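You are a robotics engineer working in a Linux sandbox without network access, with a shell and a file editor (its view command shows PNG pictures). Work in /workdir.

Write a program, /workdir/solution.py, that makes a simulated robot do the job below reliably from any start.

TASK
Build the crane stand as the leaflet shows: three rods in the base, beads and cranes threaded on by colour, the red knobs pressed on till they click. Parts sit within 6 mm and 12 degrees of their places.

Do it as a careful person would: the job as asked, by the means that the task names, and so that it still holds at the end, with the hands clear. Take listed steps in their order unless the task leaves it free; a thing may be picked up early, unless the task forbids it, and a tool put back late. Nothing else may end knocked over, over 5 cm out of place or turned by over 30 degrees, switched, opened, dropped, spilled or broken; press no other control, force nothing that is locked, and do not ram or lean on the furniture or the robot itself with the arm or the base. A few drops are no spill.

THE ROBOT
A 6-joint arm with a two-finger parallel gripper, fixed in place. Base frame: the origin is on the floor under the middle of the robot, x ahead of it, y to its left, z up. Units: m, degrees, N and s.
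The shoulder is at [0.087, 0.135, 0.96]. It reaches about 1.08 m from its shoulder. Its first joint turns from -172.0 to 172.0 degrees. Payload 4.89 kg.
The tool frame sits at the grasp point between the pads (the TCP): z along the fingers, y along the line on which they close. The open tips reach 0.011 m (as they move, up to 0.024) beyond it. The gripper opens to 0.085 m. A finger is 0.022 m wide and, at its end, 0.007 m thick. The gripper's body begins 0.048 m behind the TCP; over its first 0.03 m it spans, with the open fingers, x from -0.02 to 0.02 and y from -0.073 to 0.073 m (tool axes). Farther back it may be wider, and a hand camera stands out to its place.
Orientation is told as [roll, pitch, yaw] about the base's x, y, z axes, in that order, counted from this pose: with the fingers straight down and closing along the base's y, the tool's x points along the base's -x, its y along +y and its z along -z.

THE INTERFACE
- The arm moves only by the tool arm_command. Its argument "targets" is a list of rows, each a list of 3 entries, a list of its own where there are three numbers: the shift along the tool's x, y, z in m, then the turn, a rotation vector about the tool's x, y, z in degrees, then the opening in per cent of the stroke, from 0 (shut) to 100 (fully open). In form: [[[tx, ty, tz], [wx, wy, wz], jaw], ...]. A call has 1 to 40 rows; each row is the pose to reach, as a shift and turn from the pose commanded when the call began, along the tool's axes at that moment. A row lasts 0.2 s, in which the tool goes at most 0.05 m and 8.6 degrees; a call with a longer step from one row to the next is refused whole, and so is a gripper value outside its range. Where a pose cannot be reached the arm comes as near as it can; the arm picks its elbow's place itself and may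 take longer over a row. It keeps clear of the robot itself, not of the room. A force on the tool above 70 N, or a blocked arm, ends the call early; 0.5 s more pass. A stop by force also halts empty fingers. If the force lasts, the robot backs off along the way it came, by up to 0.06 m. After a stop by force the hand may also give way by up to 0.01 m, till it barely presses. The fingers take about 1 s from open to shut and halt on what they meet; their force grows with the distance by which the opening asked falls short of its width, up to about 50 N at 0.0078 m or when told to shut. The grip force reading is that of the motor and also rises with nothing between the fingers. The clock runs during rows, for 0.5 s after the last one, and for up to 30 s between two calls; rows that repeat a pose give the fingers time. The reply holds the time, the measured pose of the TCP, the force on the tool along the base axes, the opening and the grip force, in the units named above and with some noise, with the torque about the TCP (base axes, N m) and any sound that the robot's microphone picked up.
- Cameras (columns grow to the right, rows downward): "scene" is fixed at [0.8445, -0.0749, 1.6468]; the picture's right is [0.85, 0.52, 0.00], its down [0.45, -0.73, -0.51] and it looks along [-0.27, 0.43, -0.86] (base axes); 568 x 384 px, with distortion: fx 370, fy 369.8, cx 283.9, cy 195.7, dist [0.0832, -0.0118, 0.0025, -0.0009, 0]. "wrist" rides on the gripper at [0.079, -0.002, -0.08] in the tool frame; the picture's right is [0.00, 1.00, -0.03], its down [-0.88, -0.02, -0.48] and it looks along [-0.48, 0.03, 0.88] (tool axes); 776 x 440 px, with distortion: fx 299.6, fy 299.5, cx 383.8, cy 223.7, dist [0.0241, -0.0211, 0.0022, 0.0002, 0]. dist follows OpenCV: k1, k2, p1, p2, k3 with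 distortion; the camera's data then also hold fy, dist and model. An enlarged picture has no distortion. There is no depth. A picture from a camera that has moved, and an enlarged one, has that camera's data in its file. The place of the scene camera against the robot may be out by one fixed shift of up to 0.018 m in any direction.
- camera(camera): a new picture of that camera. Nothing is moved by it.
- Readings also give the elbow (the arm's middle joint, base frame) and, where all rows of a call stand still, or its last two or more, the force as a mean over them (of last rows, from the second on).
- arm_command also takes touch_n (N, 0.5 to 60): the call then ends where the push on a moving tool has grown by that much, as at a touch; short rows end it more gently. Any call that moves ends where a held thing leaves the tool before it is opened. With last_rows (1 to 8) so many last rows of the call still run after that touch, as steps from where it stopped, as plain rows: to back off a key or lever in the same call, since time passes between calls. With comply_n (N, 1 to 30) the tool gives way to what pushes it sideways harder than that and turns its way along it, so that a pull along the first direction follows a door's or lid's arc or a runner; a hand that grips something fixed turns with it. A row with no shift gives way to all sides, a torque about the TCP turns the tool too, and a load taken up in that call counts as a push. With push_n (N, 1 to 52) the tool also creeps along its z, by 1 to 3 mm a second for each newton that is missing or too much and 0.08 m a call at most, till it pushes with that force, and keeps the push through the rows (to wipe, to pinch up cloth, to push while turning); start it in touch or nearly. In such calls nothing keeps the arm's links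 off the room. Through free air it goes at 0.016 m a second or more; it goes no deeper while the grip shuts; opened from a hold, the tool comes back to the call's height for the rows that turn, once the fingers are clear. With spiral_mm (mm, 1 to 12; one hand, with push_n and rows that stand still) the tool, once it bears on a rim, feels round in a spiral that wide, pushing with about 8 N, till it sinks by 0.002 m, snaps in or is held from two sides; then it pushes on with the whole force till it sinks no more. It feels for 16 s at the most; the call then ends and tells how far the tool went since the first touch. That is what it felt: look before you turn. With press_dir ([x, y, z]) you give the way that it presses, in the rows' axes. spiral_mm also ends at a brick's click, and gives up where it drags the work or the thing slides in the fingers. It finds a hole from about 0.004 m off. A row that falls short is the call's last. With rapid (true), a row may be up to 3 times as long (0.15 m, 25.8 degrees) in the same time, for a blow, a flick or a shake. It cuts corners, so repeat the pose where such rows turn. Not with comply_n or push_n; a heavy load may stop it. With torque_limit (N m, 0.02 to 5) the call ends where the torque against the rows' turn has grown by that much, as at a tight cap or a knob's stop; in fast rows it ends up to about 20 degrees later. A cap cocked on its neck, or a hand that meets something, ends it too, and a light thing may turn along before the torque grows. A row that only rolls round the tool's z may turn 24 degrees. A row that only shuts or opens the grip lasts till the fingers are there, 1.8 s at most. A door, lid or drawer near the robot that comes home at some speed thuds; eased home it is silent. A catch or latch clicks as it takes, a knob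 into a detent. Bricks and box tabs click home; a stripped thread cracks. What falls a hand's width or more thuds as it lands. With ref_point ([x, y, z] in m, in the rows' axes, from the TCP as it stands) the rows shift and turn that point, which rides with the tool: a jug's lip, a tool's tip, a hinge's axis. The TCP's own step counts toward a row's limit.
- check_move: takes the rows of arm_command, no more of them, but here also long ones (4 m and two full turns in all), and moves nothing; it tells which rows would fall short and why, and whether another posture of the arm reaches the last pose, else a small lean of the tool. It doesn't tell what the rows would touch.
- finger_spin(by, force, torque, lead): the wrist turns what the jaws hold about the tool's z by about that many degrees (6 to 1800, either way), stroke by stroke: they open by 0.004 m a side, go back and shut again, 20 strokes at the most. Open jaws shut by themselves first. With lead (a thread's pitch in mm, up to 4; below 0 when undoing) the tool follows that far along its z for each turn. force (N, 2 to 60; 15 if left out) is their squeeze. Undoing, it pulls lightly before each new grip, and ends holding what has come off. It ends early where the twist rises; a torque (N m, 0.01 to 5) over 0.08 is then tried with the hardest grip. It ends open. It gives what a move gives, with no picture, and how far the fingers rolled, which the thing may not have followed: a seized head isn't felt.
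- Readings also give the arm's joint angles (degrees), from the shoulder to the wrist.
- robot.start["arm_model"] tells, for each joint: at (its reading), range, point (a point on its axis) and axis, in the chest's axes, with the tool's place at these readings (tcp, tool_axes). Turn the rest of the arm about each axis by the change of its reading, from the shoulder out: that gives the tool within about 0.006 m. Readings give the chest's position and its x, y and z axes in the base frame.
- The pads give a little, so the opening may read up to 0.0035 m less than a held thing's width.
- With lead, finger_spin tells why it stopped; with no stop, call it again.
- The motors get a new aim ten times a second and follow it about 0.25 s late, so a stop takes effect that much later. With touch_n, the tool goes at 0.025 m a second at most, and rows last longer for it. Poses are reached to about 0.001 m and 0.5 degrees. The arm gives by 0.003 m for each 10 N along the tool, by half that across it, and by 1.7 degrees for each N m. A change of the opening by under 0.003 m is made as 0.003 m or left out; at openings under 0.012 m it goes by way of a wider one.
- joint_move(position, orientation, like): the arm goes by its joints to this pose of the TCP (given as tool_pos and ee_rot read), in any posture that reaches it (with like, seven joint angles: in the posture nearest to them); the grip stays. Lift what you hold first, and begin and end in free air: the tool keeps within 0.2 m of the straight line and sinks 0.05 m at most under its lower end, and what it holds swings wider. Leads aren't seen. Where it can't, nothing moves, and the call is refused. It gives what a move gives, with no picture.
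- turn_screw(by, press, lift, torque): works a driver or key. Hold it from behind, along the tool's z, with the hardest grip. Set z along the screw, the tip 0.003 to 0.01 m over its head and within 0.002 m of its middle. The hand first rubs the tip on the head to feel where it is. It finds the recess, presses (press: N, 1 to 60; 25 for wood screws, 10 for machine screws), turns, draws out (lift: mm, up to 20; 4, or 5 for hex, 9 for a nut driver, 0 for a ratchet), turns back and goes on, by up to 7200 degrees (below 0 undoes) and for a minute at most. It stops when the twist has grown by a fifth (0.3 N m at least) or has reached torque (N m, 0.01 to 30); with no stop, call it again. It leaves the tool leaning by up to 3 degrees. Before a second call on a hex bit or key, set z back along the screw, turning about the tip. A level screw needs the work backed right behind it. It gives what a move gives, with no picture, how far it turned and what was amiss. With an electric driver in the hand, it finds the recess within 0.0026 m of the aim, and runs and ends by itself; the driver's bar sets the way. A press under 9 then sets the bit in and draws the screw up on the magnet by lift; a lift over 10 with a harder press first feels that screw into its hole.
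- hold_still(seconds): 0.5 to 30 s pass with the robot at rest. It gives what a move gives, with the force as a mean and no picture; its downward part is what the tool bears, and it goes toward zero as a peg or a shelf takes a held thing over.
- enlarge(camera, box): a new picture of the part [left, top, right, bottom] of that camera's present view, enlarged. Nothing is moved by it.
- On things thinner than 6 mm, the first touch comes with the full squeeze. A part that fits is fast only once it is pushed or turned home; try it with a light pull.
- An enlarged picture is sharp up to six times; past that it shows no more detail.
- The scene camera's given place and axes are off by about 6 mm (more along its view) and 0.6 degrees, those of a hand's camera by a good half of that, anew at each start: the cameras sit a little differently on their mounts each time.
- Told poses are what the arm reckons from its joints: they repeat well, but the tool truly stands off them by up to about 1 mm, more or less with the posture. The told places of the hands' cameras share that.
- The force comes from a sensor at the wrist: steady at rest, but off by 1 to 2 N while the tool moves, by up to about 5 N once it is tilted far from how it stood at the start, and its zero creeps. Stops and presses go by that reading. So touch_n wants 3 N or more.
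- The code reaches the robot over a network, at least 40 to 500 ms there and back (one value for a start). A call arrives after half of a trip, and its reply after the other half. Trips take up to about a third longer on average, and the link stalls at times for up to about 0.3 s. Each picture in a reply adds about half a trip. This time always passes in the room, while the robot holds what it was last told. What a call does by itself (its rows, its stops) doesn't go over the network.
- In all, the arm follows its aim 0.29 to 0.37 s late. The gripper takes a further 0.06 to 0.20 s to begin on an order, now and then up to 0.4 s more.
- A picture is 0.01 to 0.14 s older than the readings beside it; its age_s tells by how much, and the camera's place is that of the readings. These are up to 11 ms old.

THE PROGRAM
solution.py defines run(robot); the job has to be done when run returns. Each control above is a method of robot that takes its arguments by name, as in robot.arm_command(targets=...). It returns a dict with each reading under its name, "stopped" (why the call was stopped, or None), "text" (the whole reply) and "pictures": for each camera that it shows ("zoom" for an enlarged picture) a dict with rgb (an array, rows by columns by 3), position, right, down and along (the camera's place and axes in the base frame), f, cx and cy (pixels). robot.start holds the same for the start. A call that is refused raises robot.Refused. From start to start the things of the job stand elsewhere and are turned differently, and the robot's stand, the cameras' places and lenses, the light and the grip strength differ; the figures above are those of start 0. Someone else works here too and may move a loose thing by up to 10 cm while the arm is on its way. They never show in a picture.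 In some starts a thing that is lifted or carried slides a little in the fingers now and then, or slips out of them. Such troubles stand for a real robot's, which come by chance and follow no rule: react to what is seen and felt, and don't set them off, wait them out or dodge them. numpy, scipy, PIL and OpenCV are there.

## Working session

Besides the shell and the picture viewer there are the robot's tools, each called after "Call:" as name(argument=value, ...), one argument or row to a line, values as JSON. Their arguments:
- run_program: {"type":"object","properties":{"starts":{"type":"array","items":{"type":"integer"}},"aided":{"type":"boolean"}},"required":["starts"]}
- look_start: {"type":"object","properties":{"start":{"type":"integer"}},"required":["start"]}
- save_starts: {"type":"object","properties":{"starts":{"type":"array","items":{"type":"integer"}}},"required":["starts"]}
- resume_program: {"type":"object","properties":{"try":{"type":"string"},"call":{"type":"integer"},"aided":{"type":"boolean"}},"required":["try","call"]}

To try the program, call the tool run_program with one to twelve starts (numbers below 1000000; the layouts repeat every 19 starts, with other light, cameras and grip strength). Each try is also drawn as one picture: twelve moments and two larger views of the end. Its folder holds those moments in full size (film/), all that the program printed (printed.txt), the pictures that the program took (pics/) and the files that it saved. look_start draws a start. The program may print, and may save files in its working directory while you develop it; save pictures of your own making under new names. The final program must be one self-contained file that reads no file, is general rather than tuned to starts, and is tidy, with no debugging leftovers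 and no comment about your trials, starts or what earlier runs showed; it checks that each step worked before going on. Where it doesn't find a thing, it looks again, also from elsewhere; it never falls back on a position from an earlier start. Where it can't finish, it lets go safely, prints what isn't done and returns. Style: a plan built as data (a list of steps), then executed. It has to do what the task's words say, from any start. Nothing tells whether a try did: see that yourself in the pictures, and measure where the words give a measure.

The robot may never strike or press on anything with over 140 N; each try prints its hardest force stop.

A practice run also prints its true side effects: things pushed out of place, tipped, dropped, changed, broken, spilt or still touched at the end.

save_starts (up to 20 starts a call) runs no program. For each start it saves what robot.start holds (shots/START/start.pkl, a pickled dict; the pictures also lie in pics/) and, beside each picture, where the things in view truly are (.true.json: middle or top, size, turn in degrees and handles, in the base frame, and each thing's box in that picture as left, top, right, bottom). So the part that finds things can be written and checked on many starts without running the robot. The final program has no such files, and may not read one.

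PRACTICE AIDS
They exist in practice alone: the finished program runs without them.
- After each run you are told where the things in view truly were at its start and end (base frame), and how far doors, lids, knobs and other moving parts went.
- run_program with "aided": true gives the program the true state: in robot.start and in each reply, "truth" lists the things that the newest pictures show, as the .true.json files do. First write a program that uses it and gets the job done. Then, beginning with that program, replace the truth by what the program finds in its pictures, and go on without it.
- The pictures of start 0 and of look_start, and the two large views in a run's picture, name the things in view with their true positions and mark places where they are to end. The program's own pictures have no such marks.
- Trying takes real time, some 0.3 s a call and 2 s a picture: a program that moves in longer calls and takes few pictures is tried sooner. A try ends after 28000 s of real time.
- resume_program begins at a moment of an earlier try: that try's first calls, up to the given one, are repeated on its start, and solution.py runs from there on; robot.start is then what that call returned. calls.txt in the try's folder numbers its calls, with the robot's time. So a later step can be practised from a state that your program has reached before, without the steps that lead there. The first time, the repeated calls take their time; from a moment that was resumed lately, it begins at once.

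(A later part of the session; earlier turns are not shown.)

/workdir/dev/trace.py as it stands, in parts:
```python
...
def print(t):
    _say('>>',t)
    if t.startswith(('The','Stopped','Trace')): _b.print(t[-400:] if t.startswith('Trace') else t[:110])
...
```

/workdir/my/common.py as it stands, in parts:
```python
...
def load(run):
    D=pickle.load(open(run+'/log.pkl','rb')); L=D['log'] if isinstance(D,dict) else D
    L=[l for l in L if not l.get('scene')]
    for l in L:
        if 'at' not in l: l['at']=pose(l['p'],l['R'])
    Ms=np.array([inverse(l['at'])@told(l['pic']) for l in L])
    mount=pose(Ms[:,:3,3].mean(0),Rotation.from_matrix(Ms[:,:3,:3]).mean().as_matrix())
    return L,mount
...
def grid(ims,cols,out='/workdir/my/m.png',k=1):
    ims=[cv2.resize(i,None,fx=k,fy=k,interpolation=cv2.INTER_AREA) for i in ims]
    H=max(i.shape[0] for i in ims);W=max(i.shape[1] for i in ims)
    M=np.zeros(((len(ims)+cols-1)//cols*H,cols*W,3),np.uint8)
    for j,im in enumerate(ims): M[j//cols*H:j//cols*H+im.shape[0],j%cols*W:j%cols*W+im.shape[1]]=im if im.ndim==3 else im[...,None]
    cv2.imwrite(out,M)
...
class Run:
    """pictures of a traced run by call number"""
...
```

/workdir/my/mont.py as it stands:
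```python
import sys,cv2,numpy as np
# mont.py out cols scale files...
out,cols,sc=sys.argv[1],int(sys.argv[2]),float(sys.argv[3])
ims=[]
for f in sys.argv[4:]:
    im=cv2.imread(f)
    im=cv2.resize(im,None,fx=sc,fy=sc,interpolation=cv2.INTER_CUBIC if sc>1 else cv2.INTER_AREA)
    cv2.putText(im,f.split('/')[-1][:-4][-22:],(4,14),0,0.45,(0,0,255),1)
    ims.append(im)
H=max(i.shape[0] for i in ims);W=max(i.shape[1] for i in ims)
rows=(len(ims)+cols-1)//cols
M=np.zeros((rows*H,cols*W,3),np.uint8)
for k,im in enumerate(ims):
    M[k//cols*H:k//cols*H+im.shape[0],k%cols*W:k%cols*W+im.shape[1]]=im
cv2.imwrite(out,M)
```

```bash
cd /workdir/my && cat > calls.py <<'E'
import sys,pickle,glob,numpy as np
np.set_printoptions(precision=1,suppress=True,linewidth=200)
st,L=pickle.load(open(glob.glob('/workdir/runs/'+sys.argv[1])[0]+'/calls.pkl','rb'))
for c in range(int(sys.argv[2]),min(int(sys.argv[3]),len(L))+1):
    n,k,e=L[c-1]
    if n=='arm_command': print(c,len(k['targets']),{a:b for a,b in k.items() if a!='targets'} or '',np.array(e['tool_pos'])*1000,e['ee_rot'],'F',e['force'],'gap %.1f'%(e['finger_gap']*1000),e['grip_force'],(e['stopped'] or '')[8:48],e.get('heard') or '')
    else: print(c,n,e.get('heard') or '')
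E
python calls.py 017_start18 53 73;python calls.py 014_start18 62 64; python mont.py m.png 2 0.5 ../runs/017_start18/ov_0{59_shape,61_load,70_load,79_load}.jpg ../runs/014_start18/ov_061_load.jpg ../runs/017_start1006/ov_104_load.jpg
```

```text
53 13 {'touch_n': 5.0} [952.4 305.8 878.5] [-0.1, -19.9, 15.0] F [0.4, 0.0, 0.7] gap 12.0 0.0  
54 2  [952.3 305.9 878.4] [-0.5, -20.2, 15.1] F [0.4, -0.2, 1.1] gap 3.6 66.8  
55 7  [952.4 306.3 921.5] [-0.5, -20.2, 15.2] F [0.5, -0.3, 0.0] gap 3.6 66.3  
56 15  [723.4 429.9 922.3] [0.0, -20.4, 29.8] F [0.7, 0.2, 0.4] gap 3.6 66.5  
57 enlarge 
58 5  [688.7 491.  922.6] [0.0, -20.4, 29.8] F [0.4, -0.4, 0.8] gap 3.6 67.0  
59 enlarge 
60 enlarge 
61 enlarge 
62 4  [689.1 450.  909.7] [-0.2, -20.0, 29.8] F [0.4, 0.4, 0.3] gap 3.6 67.2  
63 15 {'touch_n': 5.0} [689.  450.3 887.2] [-0.2, -20.0, 29.8] F [0.6, 0.4, 1.5] gap 3.6 66.7 in row 13: the force on the tool changed 
64 4  [688.9 450.2 910.1] [-0.2, -20.0, 30.3] F [0.5, -0.3, 0.4] gap 3.6 66.2  
65 4  [724.3 429.5 921.9] [0.5, -20.3, 30.1] F [0.3, -0.2, 0.7] gap 3.6 67.2  
66 enlarge 
67 5  [688.9 491.1 922.5] [0.3, -20.2, 30.0] F [0.6, -0.4, 0.5] gap 3.6 66.9  
68 enlarge 
69 enlarge 
70 enlarge 
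71 4  [689.  450.2 910.9] [0.1, -17.7, 30.1] F [0.3, 0.3, 0.7] gap 3.6 67.1  
72 15 {'touch_n': 5.0} [688.9 450.3 906.3] [0.1, -17.8, 30.1] F [0.6, -0.2, 1.5] gap 3.6 67.2 in row 4: the force on the tool changed  
73 1  [689.  450.2 910.8] [0.1, -17.7, 29.6] F [0.4, 0.2, 0.1] gap 3.6 66.3  
62 4  [688.8 450.1 909.2] [-0.3, -20.4, 30.2] F [0.4, 0.0, 0.7] gap 3.6 67.3  
63 15 {'touch_n': 5.0} [688.3 449.9 877.7] [-0.2, -20.4, 30.2] F [0.1, 0.2, 1.3] gap 3.6 66.6 in row 15: the force on the tool changed 
64 2  [689.1 450.3 877.9] [-0.2, -20.4, 30.2] F [0.1, -0.3, 0.9] gap 12.0 0.1  
```

View /workdir/my/m.png

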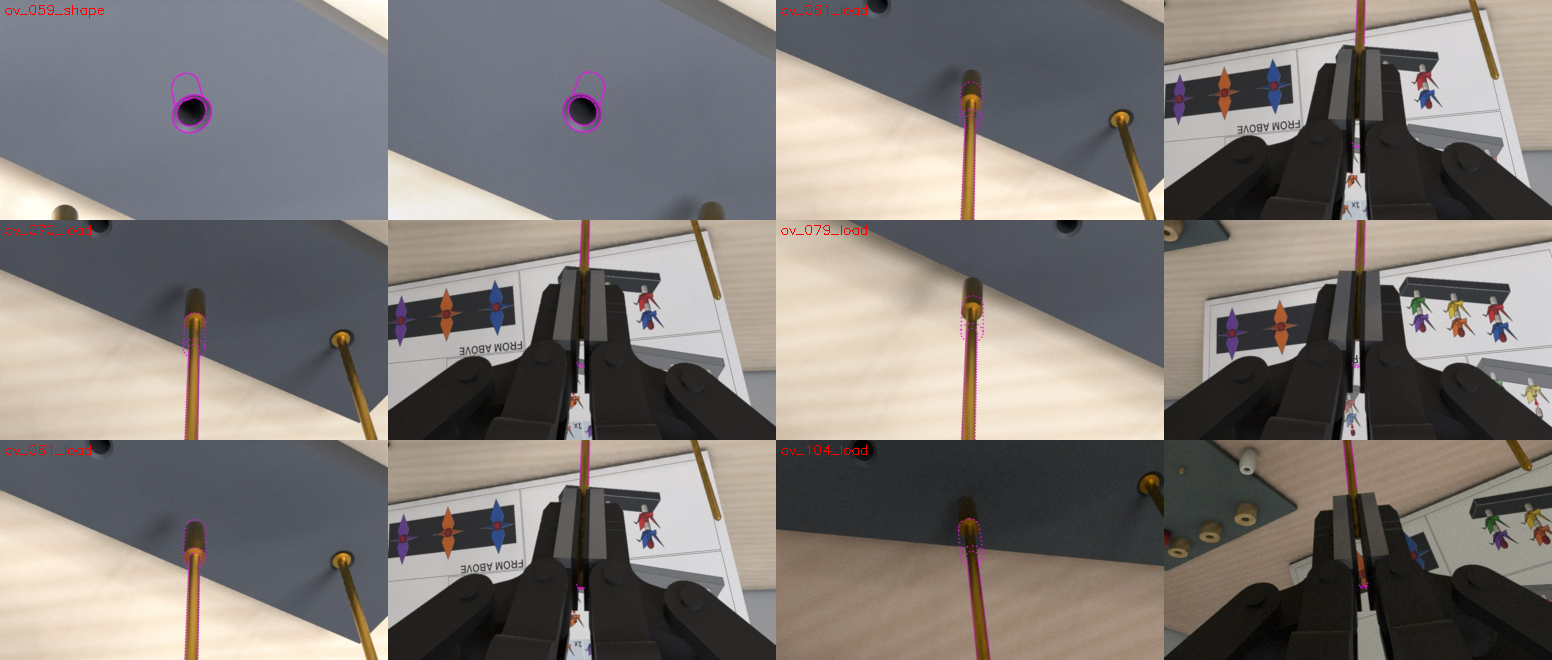

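```bash
cd /workdir/my && awk '/STEP put the knob \(right/{p=1} p' ../runs/017_start1011/trace.txt | head -22 | cut -c1-170; python calls.py 017_start1011 420 440; ls ../runs/017_start1011/ov_4[2-5]*
```

```text
[414 92s] STEP put the knob (right)
[419 93s]   measure knob score 0.95/0.95 at [601.72 524.15 756.08] lean 0.0 yaw 0.0 moved [ 0.37  0.05 -0.98]
[419 93s]   take cost 0 tilt 0 open 27.4 q [ 34.  48.  76. 123.  90.   4.]
[423 93s]   taken gap 17.60 width 17.42 offcentre -0.00
[427 94s]   inplace orange crane True 0.75/0.71 [0.37 0.37 1.28] [ 0.25 -0.38  0.02]
[427 94s]     shape score 0.71/0.67 at [308.19 739.93 900.93] lean 0.1 yaw 0.0 moved [-0.04 -0.44 -0.54]
[428 94s]   load kept knob 0.73 [-0.88  0.   -0.01] [-0.01 -2.97  0.  ] | 0.70 [-0.96  0.01  0.06] [-0.01 -3.27  0.  ]
[430 94s]   lower True (0, 0) drop 0.0 vs seat [ 0.48  0.32 -1.17] F [-0.4  0.6  0.4] q [ 61.  45.  58. 100.  90.   1.]
[434 94s]   inplace knob False 0.18/0.18 [1.75 3.65 0.  ] [0. 0. 0.]
[438 94s]   inplace knob False 0.18/0.16 [ 1.48 -2.57 -1.21] [0. 0. 0.]
[442 94s]   inplace knob False 0.18/0.11 [ 3.22 -0.78  3.62] [0. 0. 0.]
[449 96s] register [0.31 0.74 0.76] rod0 bea0 kno0 rin3 peg7 red0 ora0 yel0 gre0 blu0 pur0
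[449 96s] register [0.24 0.65 0.78] rod0 bea0 kno0 rin3 peg7 red0 ora0 yel0 gre0 blu0 pur0
[455 97s] register [0.29 0.83 0.76] rod0 bea0 kno1* rin3 peg7 red0 ora0 yel0 gre0 blu0 pur0
[455 97s] register [0.24 0.65 0.78] rod0 bea0 kno1* rin3 peg7 red0 ora0 yel0 gre0 blu0 pur0
[455 97s] >> put the knob (right): it is not seen in its place
[461 99s] register [0.33 0.81 0.76] rod0 bea0 kno1* rin3 peg7 red0 ora0 yel0 gre0 blu0 pur0
[461 100s] register [0.24 0.65 0.78] rod0 bea0 kno1* rin3 peg7 red0 ora0 yel0 gre0 blu0 pur0
[461 100s] >> put the knob (right): the hand cannot get at it
[467 104s] register [0.33 0.81 0.76] rod0 bea0 kno1* rin3 peg7 red0 ora0 yel0 gre0 blu0 pur0
[467 104s] register [0.24 0.65 0.78] rod0 bea0 kno1* rin3 peg7 red0 ora0 yel0 gre0 blu0 pur0
[467 104s] >> put the knob (right): the hand cannot get at it
420 3  [601.6 524.2 815. ] [0.0, -0.1, 30.1] F [1.0, -0.2, -0.2] gap 28.0 0.0  
421 9 {'touch_n': 5.0} [601.6 523.8 789.4] [0.0, -0.1, 30.1] F [0.6, -0.2, 0.8] gap 28.0 0.1  
422 2  [601.5 523.8 789.3] [0.0, -0.1, 30.1] F [0.5, 0.1, 0.7] gap 17.6 35.5  
423 7  [601.4 524.1 832.5] [0.0, -0.1, 30.1] F [0.1, -0.3, -1.0] gap 17.6 36.1  
424 19  [348.7 739.2 960.2] [0.4, -0.2, 60.1] F [0.4, -0.6, -0.1] gap 17.1 35.4  
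425 enlarge 
426 5  [287.9 774.5 959.9] [-0.1, 0.0, 60.1] F [1.1, -1.1, 0.5] gap 17.1 34.9  
427 enlarge 
428 enlarge 
429 4  [308.6 739.8 949.1] [0.1, 3.0, 60.1] F [0.6, -0.1, 0.3] gap 17.1 36.3  
430 13 {'touch_n': 5.0} [309.  740.7 925.3] [0.1, 3.0, 60.1] F [-0.4, 0.6, 0.4] gap 17.1 35.4  
431 2  [308.9 740.7 925.3] [0.1, 3.0, 60.1] F [-0.4, 0.4, 0.3] gap 26.0 0.1  
432 3  [308.8 740.9 956.6] [0.1, 3.0, 60.1] F [0.3, 0.0, -0.6] gap 26.0 0.0  
433 3  [288.1 775.1 959.5] [0.1, 3.0, 60.1] F [-0.2, -0.1, 0.7] gap 26.0 0.0  
434 enlarge 
435 17  [ 347.8  655.7 1023. ] [0.0, -28.9, 116.4] F [-1.2, 1.9, -0.5] gap 26.0 0.0  
436 enlarge 
437 9  [ 392.8  700.9 1022.6] [0.0, -29.0, 156.4] F [-0.8, 0.4, 1.0] gap 26.0 0.1  
438 enlarge 
439 7  [ 373.6  734.4 1035.3] [0.0, -19.9, 176.4] F [-0.2, 0.3, 0.5] gap 26.0 0.0  
440 enlarge 
../runs/017_start1011/ov_427_in_orange_crane.jpg
../runs/017_start1011/ov_427_shape.jpg
../runs/017_start1011/ov_428_load.jpg
../runs/017_start1011/ov_434_in_knob.jpg
../runs/017_start1011/ov_438_in_knob.jpg
../runs/017_start1011/ov_442_in_knob.jpg
../runs/017_start1011/ov_449_reg.jpg
../runs/017_start1011/ov_455_reg.jpg
```

```bash
cd /workdir/my && python - <<'E'
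from common import *
R=Run('/workdir/runs/017_start1011'); d=R.dir
prev=sorted(glob.glob(d+'/ov_*_load.jpg'))[-2]
grid([cv2.imread(prev),cv2.imread(d+'/ov_428_load.jpg'),cv2.imread(R.files[425]),cv2.imread(R.files[427]),cv2.imread(R.files[434]),cv2.imread(R.files[459])],2,k=.9)
E
grep -h "load " ../runs/01[47]*/trace.txt | awk '{print}' | python -c "
import sys,re,numpy as np
for l in sys.stdin:
    v=[np.array(x.split(),float) for x in re.findall(r'\[([-\d. ]+)\]',l)]
    if 'SLID' in l or 'NONE' in l or abs(v[0]).max()>1.2 or abs(v[1]).max()>2.5: print(l.strip()[:150])
" | head -50
```

```text
[242 49s]   load SLID bead 0.32 [-1.1   0.02 -0.04] [-0.04 -3.31  0.  ] | 0.77 [-0.29  0.04 -1.09] [-0.02 -0.75  0.  ]
[263 50s]   load SLID bead 0.58 [0.08 0.02 0.01] [-0.03  0.19 -0.  ] | 0.76 [-0.45  0.03  0.79] [-0.02 -0.89  0.  ]
[445 82s]   load kept knob 0.46 [-0.84  0.    0.27] [ 0.   -2.87 -0.  ] | 0.54 [-1.    0.   -0.85] [-0.   -2.82  0.  ]
[82 26s]   load kept rod 0.85 [ 1.85  0.09 -0.7 ] [-0.04  0.98  0.02] | 0.91 [-0.75  0.13 10.33] [-0.05 -0.56  0.02]
[162 34s]   load kept red crane 0.43 [ 0.4   0.01 -0.15] [1.08 0.83 3.03] | 0.46 [ 0.23  0.02 -0.21] [1.07 0.61 3.05]
[182 38s]   load kept yellow crane 0.55 [ 1.29  0.05 -0.01] [-0.07  2.56  0.11] | 0.65 [-0.24  0.01  0.81] [ 0.   -0.64  0.08]
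[313 51s]   load SLID blue crane 0.44 [ 2.36  0.02 -0.08] [-0.03  4.79 -0.03] | 0.66 [-0.06  0.05  0.87] [-0.05 -0.8   0.09]
[333 53s]   load kept purple crane 0.55 [ 0.53 -0.01 -0.  ] [0.07 1.03 4.95] | 0.60 [0.4  0.02 0.03] [0.01 0.33 5.21]
[353 54s]   load kept knob 0.59 [-0.89  0.   -0.03] [ 0.   -3.01  0.  ] | 0.71 [-0.15  0.01 -0.94] [ 0.   -0.57  0.  ]
[219 58s]   load SLID blue crane 0.45 [ 0.96 -0.01 -0.  ] [0.01 1.93 0.08] | 0.62 [ 0.25 -0.    0.14] [ 0.02 -0.56  0.04]
[279 63s]   load SLID bead 0.57 [-0.7   0.01  0.37] [-0.  -2.6  0. ] | 0.76 [ 0.08  0.01 -0.84] [-0.01  0.01  0.01]
[318 68s]   load NONE purple crane 0.37 [-0.72 -0.07  0.4 ] [ 4.71 -1.6   8.19] | 0.48 [-1.06 -0.08  0.33] [ 4.61 -1.99  8.02]
[358 74s]   load SLID green crane 0.38 [ 1.   -0.01 -0.01] [0.02 2.03 0.14] | 0.58 [0.15 0.02 0.19] [-0.03 -0.92  0.11]
[378 75s]   load kept knob 0.68 [-1.1  -0.01 -0.05] [ 0.01 -3.53 -0.  ] | 0.72 [-0.91 -0.   -0.11] [ 0.01 -2.43 -0.  ]
[408 77s]   load SLID knob 0.59 [-0.11  0.    0.01] [ 0.01 -0.41 -0.  ] | 0.78 [-0.67  0.    0.92] [ 0.01 -1.77 -0.  ]
[172 34s]   load SLID red crane 0.52 [ 0.76  0.08 -0.  ] [-0.12  1.49  0.02] | 0.66 [ 0.45 -0.01 -0.02] [ 0.03 -0.08 -0.01]
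[213 43s]   load SLID orange crane 0.55 [ 0.17 -0.    0.01] [ 0.01  0.29 -0.19] | 0.74 [ 0.51  0.01 -0.87] [-0.01 -0.26  0.13]
[343 53s]   load kept green crane 0.48 [ 1.56 -0.   -0.03] [ 0.    3.1  -0.24] | 0.57 [0.1  0.04 0.99] [-0.05 -0.33 -0.17]
[393 56s]   load SLID knob 0.59 [-0.12 -0.    0.01] [ 0.   -0.43  0.  ] | 0.71 [0.34 0.   0.22] [ 0.    0.37 -0.  ]
[144 49s]   load SLID bead 0.46 [ 0.4  -0.01  0.01] [ 0.01  1.15 -0.  ] | 0.69 [-0.08 -0.01  0.88] [ 0.03  0.16 -0.  ]
[313 71s]   load SLID green crane 0.61 [-0.51 -0.01 -0.  ] [ 0.01 -1.03 -0.09] | 0.75 [ 0.71  0.03 -0.99] [-0.08  0.51 -0.12]
[82 26s]   load kept rod 0.85 [ 1.26  0.01 -0.48] [-0.01  0.68  0.01] | 0.87 [ 0.96 -0.02  0.57] [ 0.   0.5 -0. ]
[210 49s]   load SLID green crane 0.50 [0.28 0.05 0.01] [-0.08  0.52 -0.16] | 0.69 [ 0.27  0.02 -0.1 ] [ 0.   -0.32 -0.03]
[358 61s]   load kept knob 0.67 [-0.87  0.   -0.04] [-0.   -2.92  0.  ] | 0.70 [-0.45  0.01 -0.67] [-0.01 -2.78 -0.  ]
[264 116s]   load kept red crane 0.59 [ 1.4   0.08 -0.02] [-0.13  2.72  0.42] | 0.64 [0.89 0.07 0.2 ] [-0.1   1.23  0.27]
[168 36s]   load kept red crane 0.49 [ 0.13 -0.02 -0.05] [-1.49  0.26 -4.16] | 0.42 [-0.42  0.03  0.97] [-1.02 -0.53 -2.83]
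[188 39s]   load SLID yellow crane 0.45 [ 1.57 -0.01 -0.02] [ 0.01  3.16 -0.52] | 0.60 [0.52 0.04 0.93] [-0.04  0.58 -0.36]
[366 68s]   load SLID knob 0.49 [-0.7   0.02 -0.02] [-0.03 -2.3   0.  ] | 0.61 [-0.55  0.02 -0.13] [-0.02 -1.12  0.  ]
[396 70s]   load kept knob 0.68 [-0.89  0.02 -0.02] [-0.02 -2.91  0.  ] | 0.65 [-1.    0.03  0.1 ] [-0.03 -3.43  0.  ]
[102 26s]   load SLID bead 0.40 [-0.58 -0.    0.  ] [-0.   -1.86  0.  ] | 0.77 [-0.2  -0.    0.89] [ 0.02 -0.39 -0.  ]
[331 51s]   load SLID purple crane 0.43 [ 0.47 -0.08  0.01] [ 0.11  0.92 -0.7 ] | 0.57 [-0.06 -0.02  0.24] [ 0.06 -1.24 -0.41]
[351 52s]   load SLID knob 0.59 [-0.18  0.01  0.  ] [-0.   -0.66 -0.  ] | 0.71 [-0.84  0.    0.84] [ 0.  -2.1 -0. ]
[67 51s]   load kept rod 0.95 [ 2.04 -0.15 -0.38] [ 0.07  1.05 -0.01] | 0.93 [-0.88 -0.05  7.15] [ 0.02 -0.56 -0.  ]
[316 82s]   load kept orange crane 0.54 [-0.17  0.01 -0.  ] [-0.   -0.37 -4.73] | 0.52 [-1.2   0.03  0.79] [ 0.03 -2.09 -4.39]
[113 61s]   load kept rod 0.80 [ 1.72 -0.1  -0.65] [ 0.19  0.92 -0.07] | 0.84 [11.36 -0.13  5.13] [ 0.29  6.15 -0.09]
[122 62s]   load kept rod 0.80 [ 2.28  0.09 -0.91] [ 0.05  1.23 -0.02] | 0.82 [13.45 -0.13 -3.2 ] [ 0.2   7.43 -0.07]
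[350 89s]   load SLID orange crane 0.51 [0.38 0.08 0.  ] [-0.14  0.74  0.03] | 0.63 [0.18 0.03 0.  ] [-0.05 -0.42 -0.02]
[370 91s]   load kept knob 0.73 [-0.96  0.01 -0.04] [-0.   -3.07  0.  ] | 0.73 [-0.78  0.01 -0.04] [-0.   -2.28  0.  ]
[428 94s]   load kept knob 0.73 [-0.88  0.   -0.01] [-0.01 -2.97  0.  ] | 0.70 [-0.96  0.01  0.06] [-0.01 -3.27  0.  ]
[112 94s]   load kept rod 0.85 [ 1.35 -0.01 -0.51] [ 0.    0.73 -0.  ] | 0.92 [-1.28  0.23  9.51] [-0.1  -0.8   0.04]
[352 139s]   load SLID blue crane 0.59 [0.59 0.03 0.01] [-0.03  1.12  0.19] | 0.76 [ 0.89  0.01 -0.9 ] [-0.01  0.73  0.22]
[372 141s]   load SLID purple crane 0.51 [ 1.38 -0.02 -0.02] [ 0.03  2.77 -0.22] | 0.64 [ 0.81 -0.03  0.09] [ 0.06  0.91 -0.28]
[392 143s]   load kept knob 0.66 [-0.9   0.01 -0.02] [-0.01 -3.17 -0.  ] | 0.64 [-0.5   0.01 -0.58] [-0.01 -3.39 -0.  ]
[452 146s]   load kept knob 0.70 [-0.76  0.01 -0.03] [-0.   -2.56  0.  ] | 0.69 [-0.31  0.   -0.6 ] [-0.   -2.51 -0.  ]
[77 53s]   load kept rod 0.87 [ 1.38 -0.08 -0.25] [ 0.03  0.71 -0.01] | 0.89 [-3.06 -0.72 10.47] [ 0.32 -1.62 -0.06]
[98 55s]   load kept rod 0.88 [ 1.36 -0.09 -0.51] [ 0.03  0.74 -0.01] | 0.88 [ 0.86 -0.18  0.73] [ 0.08  0.37 -0.04]
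[175 81s]   load SLID bead 0.51 [ 0.36  0.   -0.48] [-0.    2.77  0.01] | 0.95 [-1.07 -0.01 -0.58] [ 0.01 -7.78 -0.01]
[363 108s]   load SLID green crane 0.47 [ 1.13  0.03 -0.  ] [-0.02  2.3   0.63] | 0.65 [0.62 0.03 0.19] [-0.04  0.43  0.38]
[443 113s]   load kept knob 0.69 [-0.93 -0.   -0.02] [ 0.01 -3.33 -0.  ] | 0.69 [-0.93  0.    0.  ] [-0.   -3.05  0.  ]
[168 66s]   load SLID red crane 0.40 [-0.04  0.01  0.01] [-0.05 -0.1  -0.02] | 0.63 [0.13 0.14 0.24] [-0.18 -0.78  0.43]
```

View /workdir/my/m.png

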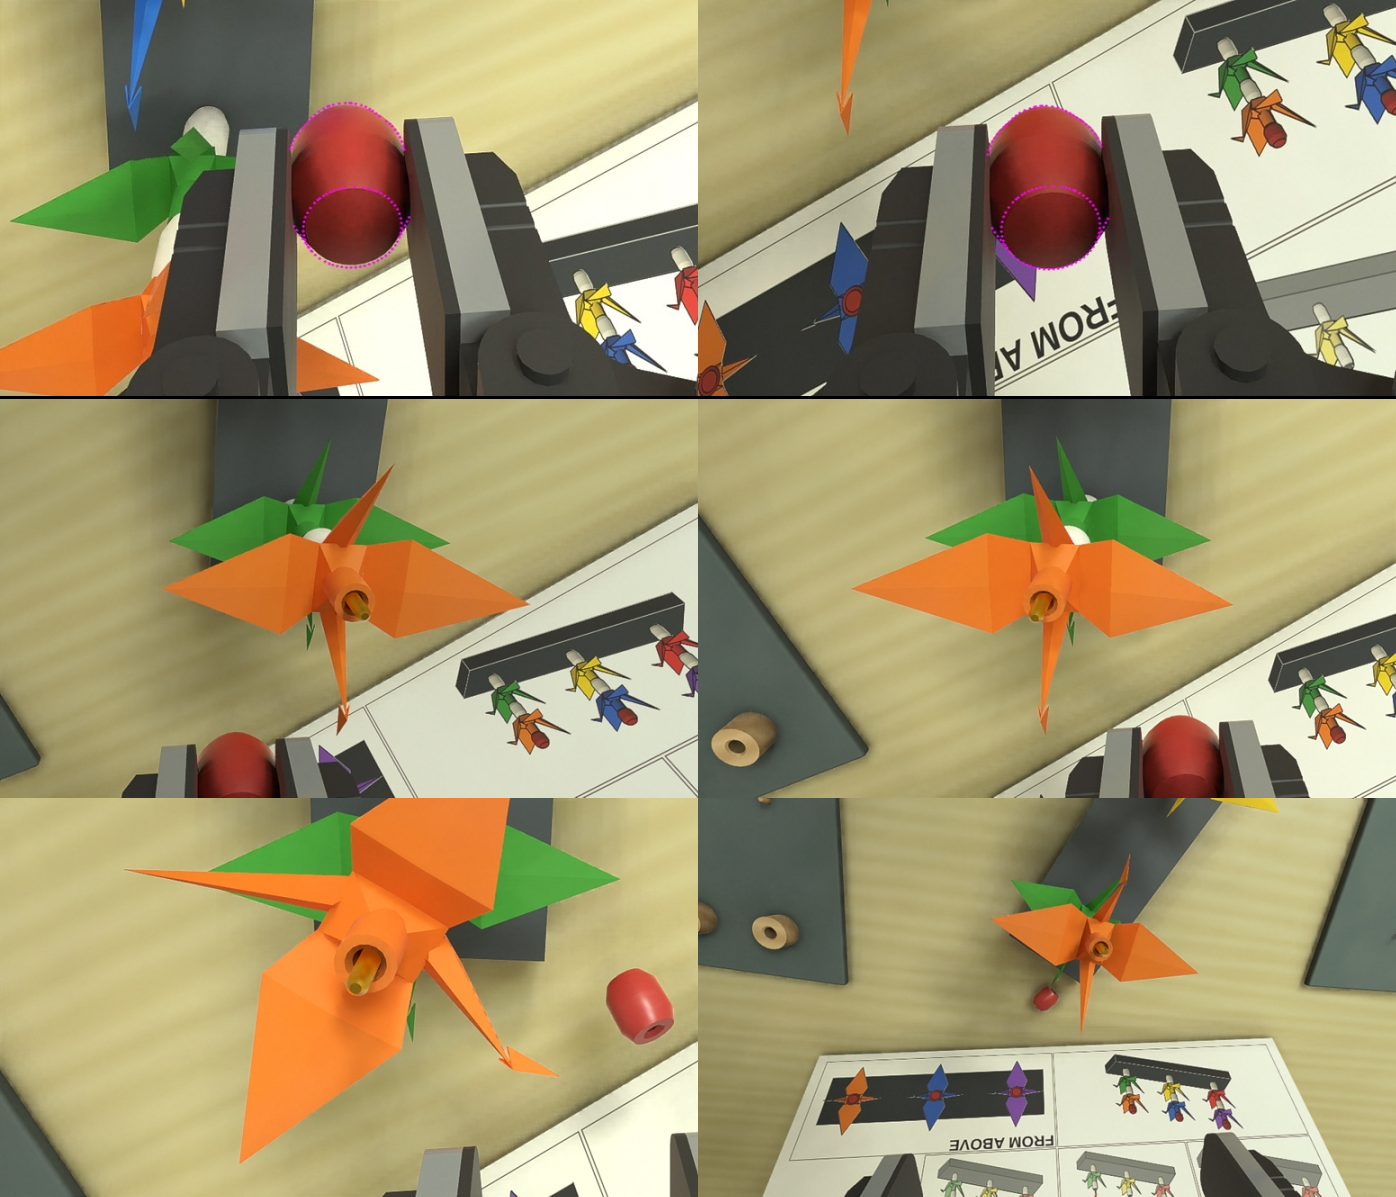

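```bash
cd /workdir/my && awk '/STEP put the knob \(left/{p=1} p' ../runs/017_start1011/trace.txt | head -24 | grep -v "take\|measure" | cut -c1-150; python calls.py 017_start1011 371 385; for f in ../runs/01[47]*/trace.txt; do echo -n "${f:8:13} "; awk '/STEP put the knob/{p=1} p&&/lower/{match($0,/seat \[[^]]*\] F \[[^]]*\]/); s=substr($0,RSTART,RLENGTH); gsub(/[][]/," ",s); split(s,a," "); printf "| z%s F%s ",a[4],a[8]} p&&/snap/{match($0,/snap \[[^]]*\]/); s=substr($0,RSTART,RLENGTH); gsub(/[][]/," ",s); split(s,a," "); printf "snap@%s ",a[4]}' $f; echo; done | grep z
```

```text
[356 89s] STEP put the knob (left)
[369 91s]   inplace purple crane True 0.76/0.76 [0.43 0.02 0.54] [ 0.38 -0.4   0.11]
[369 91s]     shape score 0.76/0.71 at [173.5  553.03 901.48] lean 0.4 yaw -0.0 moved [-0.36  0.31 -0.69]
[370 91s]   load kept knob 0.73 [-0.96  0.01 -0.04] [-0.   -3.07  0.  ] | 0.73 [-0.78  0.01 -0.04] [-0.   -2.28  0.  ]
[372 91s]   lower True (0, 0) drop 0.0 vs seat [-0.21  0.03 -2.17] F [0.4 0.3 0.4] q [ 65.  17. 103. 117.  90.   4.]
[376 91s]   inplace knob True 0.84/0.84 [-1.01 -0.1  -0.  ] [0. 0. 0.]
[376 91s] STEP press the knob (left)
[383 91s]     !  snap [ 0.5 -0.3 13.8] [173.6 553.2 935.9]
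[385 91s] STEP put the knob (middle)
[398 92s]   inplace blue crane True 0.72/0.71 [-0.03 -0.27  0.19] [ 0.61 -0.56 -2.53]
[398 92s]     shape score 0.79/0.74 at [240.87 646.77 900.75] lean 0.2 yaw -0.0 moved [ 0.35  1.02 -0.93]
[399 92s]   load kept knob 0.79 [-0.2  -0.01  0.  ] [ 0.01 -0.66 -0.  ] | 0.71 [-0.67 -0.01  0.31] [ 0.02 -2.98  0.  ]
[401 92s]   lower True (0, 0) drop 0.0 vs seat [ 0.11  0.11 -0.81] F [0.6 0.2 2.5] q [ 63.  29.  86. 114.  90.   3.]
[402 92s]     !  snap [ 1.1 -0.2  0.1] [241.2 647.  924.8]
[405 92s]   inplace knob True 0.83/0.83 [-0.74 -0.1  -0.  ] [0. 0. 0.]
[405 92s] STEP press the knob (middle)
[414 92s] STEP put the knob (right)
371 4  [173.8 554.  948.8] [-0.1, 3.1, 60.3] F [0.1, 0.0, 0.6] gap 17.6 39.5  
372 13 {'touch_n': 5.0} [173.6 553.7 925.3] [-0.1, 3.1, 60.3] F [0.4, 0.3, 0.4] gap 17.6 39.6  
373 2  [173.6 553.8 925.4] [-0.1, 3.1, 60.3] F [0.4, 0.4, 0.6] gap 26.0 0.0  
374 3  [173.7 553.8 955.3] [-0.1, 3.1, 60.3] F [0.3, -0.5, 0.4] gap 26.0 0.1  
375 3  [153.4 588.4 960.3] [-0.1, 3.1, 60.3] F [1.5, -0.6, 0.8] gap 26.0 0.1  
376 enlarge 
377 2  [153.5 588.3 960.3] [-0.1, 3.1, 60.3] F [1.5, -0.6, 0.9] gap 0.0 59.1  
378 5  [173.2 552.6 951.1] [0.0, -0.1, 78.2] F [-0.3, 0.7, -0.1] gap 0.0 59.7  
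379 3  [173.5 553.3 940.2] [0.0, 0.0, 78.2] F [-0.3, 0.3, 0.9] gap 0.0 58.9  
380 4  [173.4 553.3 938.4] [0.0, -0.1, 78.2] F [0.0, -0.1, 0.5] gap 0.0 59.3  
381 4  [173.6 552.9 937.5] [-0.1, -0.2, 78.2] F [-0.4, 0.5, 4.9] gap 0.0 67.0  
382 4  [173.6 553.6 937.3] [-0.1, -0.3, 78.2] F [-0.4, 0.5, 8.9] gap 0.0 66.8  
383 4  [173.6 553.2 935.9] [-0.1, -0.4, 78.2] F [0.5, -0.3, 13.8] gap 0.0 66.3  snap
384 3  [173.7 553.5 937.1] [0.0, 0.0, 78.2] F [1.1, -0.5, 0.3] gap 0.0 59.0  
385 4  [173.4 553.2 967.3] [0.0, -0.1, 78.2] F [0.5, 0.0, -0.3] gap 0.0 58.7  
014_start1/tr | z-1.83 F1.1 snap@17. | z-1.61 F0.3 snap@17. | z-1.04 F-0.2 snap@16.1 
014_start10/t | z-1.73 F1. snap@14.1 | z-0.73 F2.9 snap@1.1 | z-1.09 F1.8 snap@18. 
014_start11/t | z-1.11 F1.7 snap@18.4 | z-1.46 F0.8 snap@18.9 | z-0.77 F1.1 snap@18.1 
014_start15/t | z-0.89 F0.2 snap@1.7 | z-1.08 F1.5 snap@0.9 | z-1.35 F1.4 snap@13.2 
014_start17/t | z-0.89 F0.6 snap@14.4 | z-1.23 F0.3 snap@7.2 | z-1.11 F1.5 snap@0.4 
014_start23/t | z-1.47 F0. snap@13.5 | z-1.51 F0.1 snap@15.5 | z-0.84 F0.9 snap@16.5 
014_start5/tr | z-1.86 F-0.2 snap@16.3 | z-1.37 F0.1 snap@17. | z-1.43 F1.5 snap@16.3 
014_start8/tr | z-1.32 F0.1 snap@15.2 | z-1.64 F0.6 snap@16.4 | z-1.03 F-0.4 snap@13.4 
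017_start1004 | z-1.07 F1.6 snap@16.9 | z-1.5 F2. snap@15. | z-0.48 F3.2 snap@0.8 
017_start1011 | z-2.17 F0.4 snap@13.8 | z-0.81 F2.5 snap@0.1 | z-1.17 F0.4 
017_start1017 | z-1.14 F0.7 snap@13.8 | z-1.36 F0.4 snap@14.8 | z-1.01 F-0.3 snap@14.4 
017_start1018 | z-0.84 F3.3 snap@18.1 | z-0.93 F0.4 snap@16.1 | z-1.7 F0.9 snap@17.3 
017_start1019 | z-1.04 F1. snap@15.6 | z-0.99 F2.4 snap@18. | z-1.37 F1.2 snap@14.2 
017_start26/t | z-0.32 F3.3 snap@15.1 | z-0.91 F-0.2 snap@17.4 | z-1.5 F0.4 snap@15.8 
017_start3/tr | z-1.54 F0.5 snap@12.4 | z-1.6 F0.3 snap@15.2 | z-1.21 F0.4 snap@15.4 
```

```bash
cd /workdir; ls dev
```

```text
arm1.py
e1.py
e2.py
e3.py
e4.py
e5.py
e6.py
e7.py
lib0.py
trace.py
```

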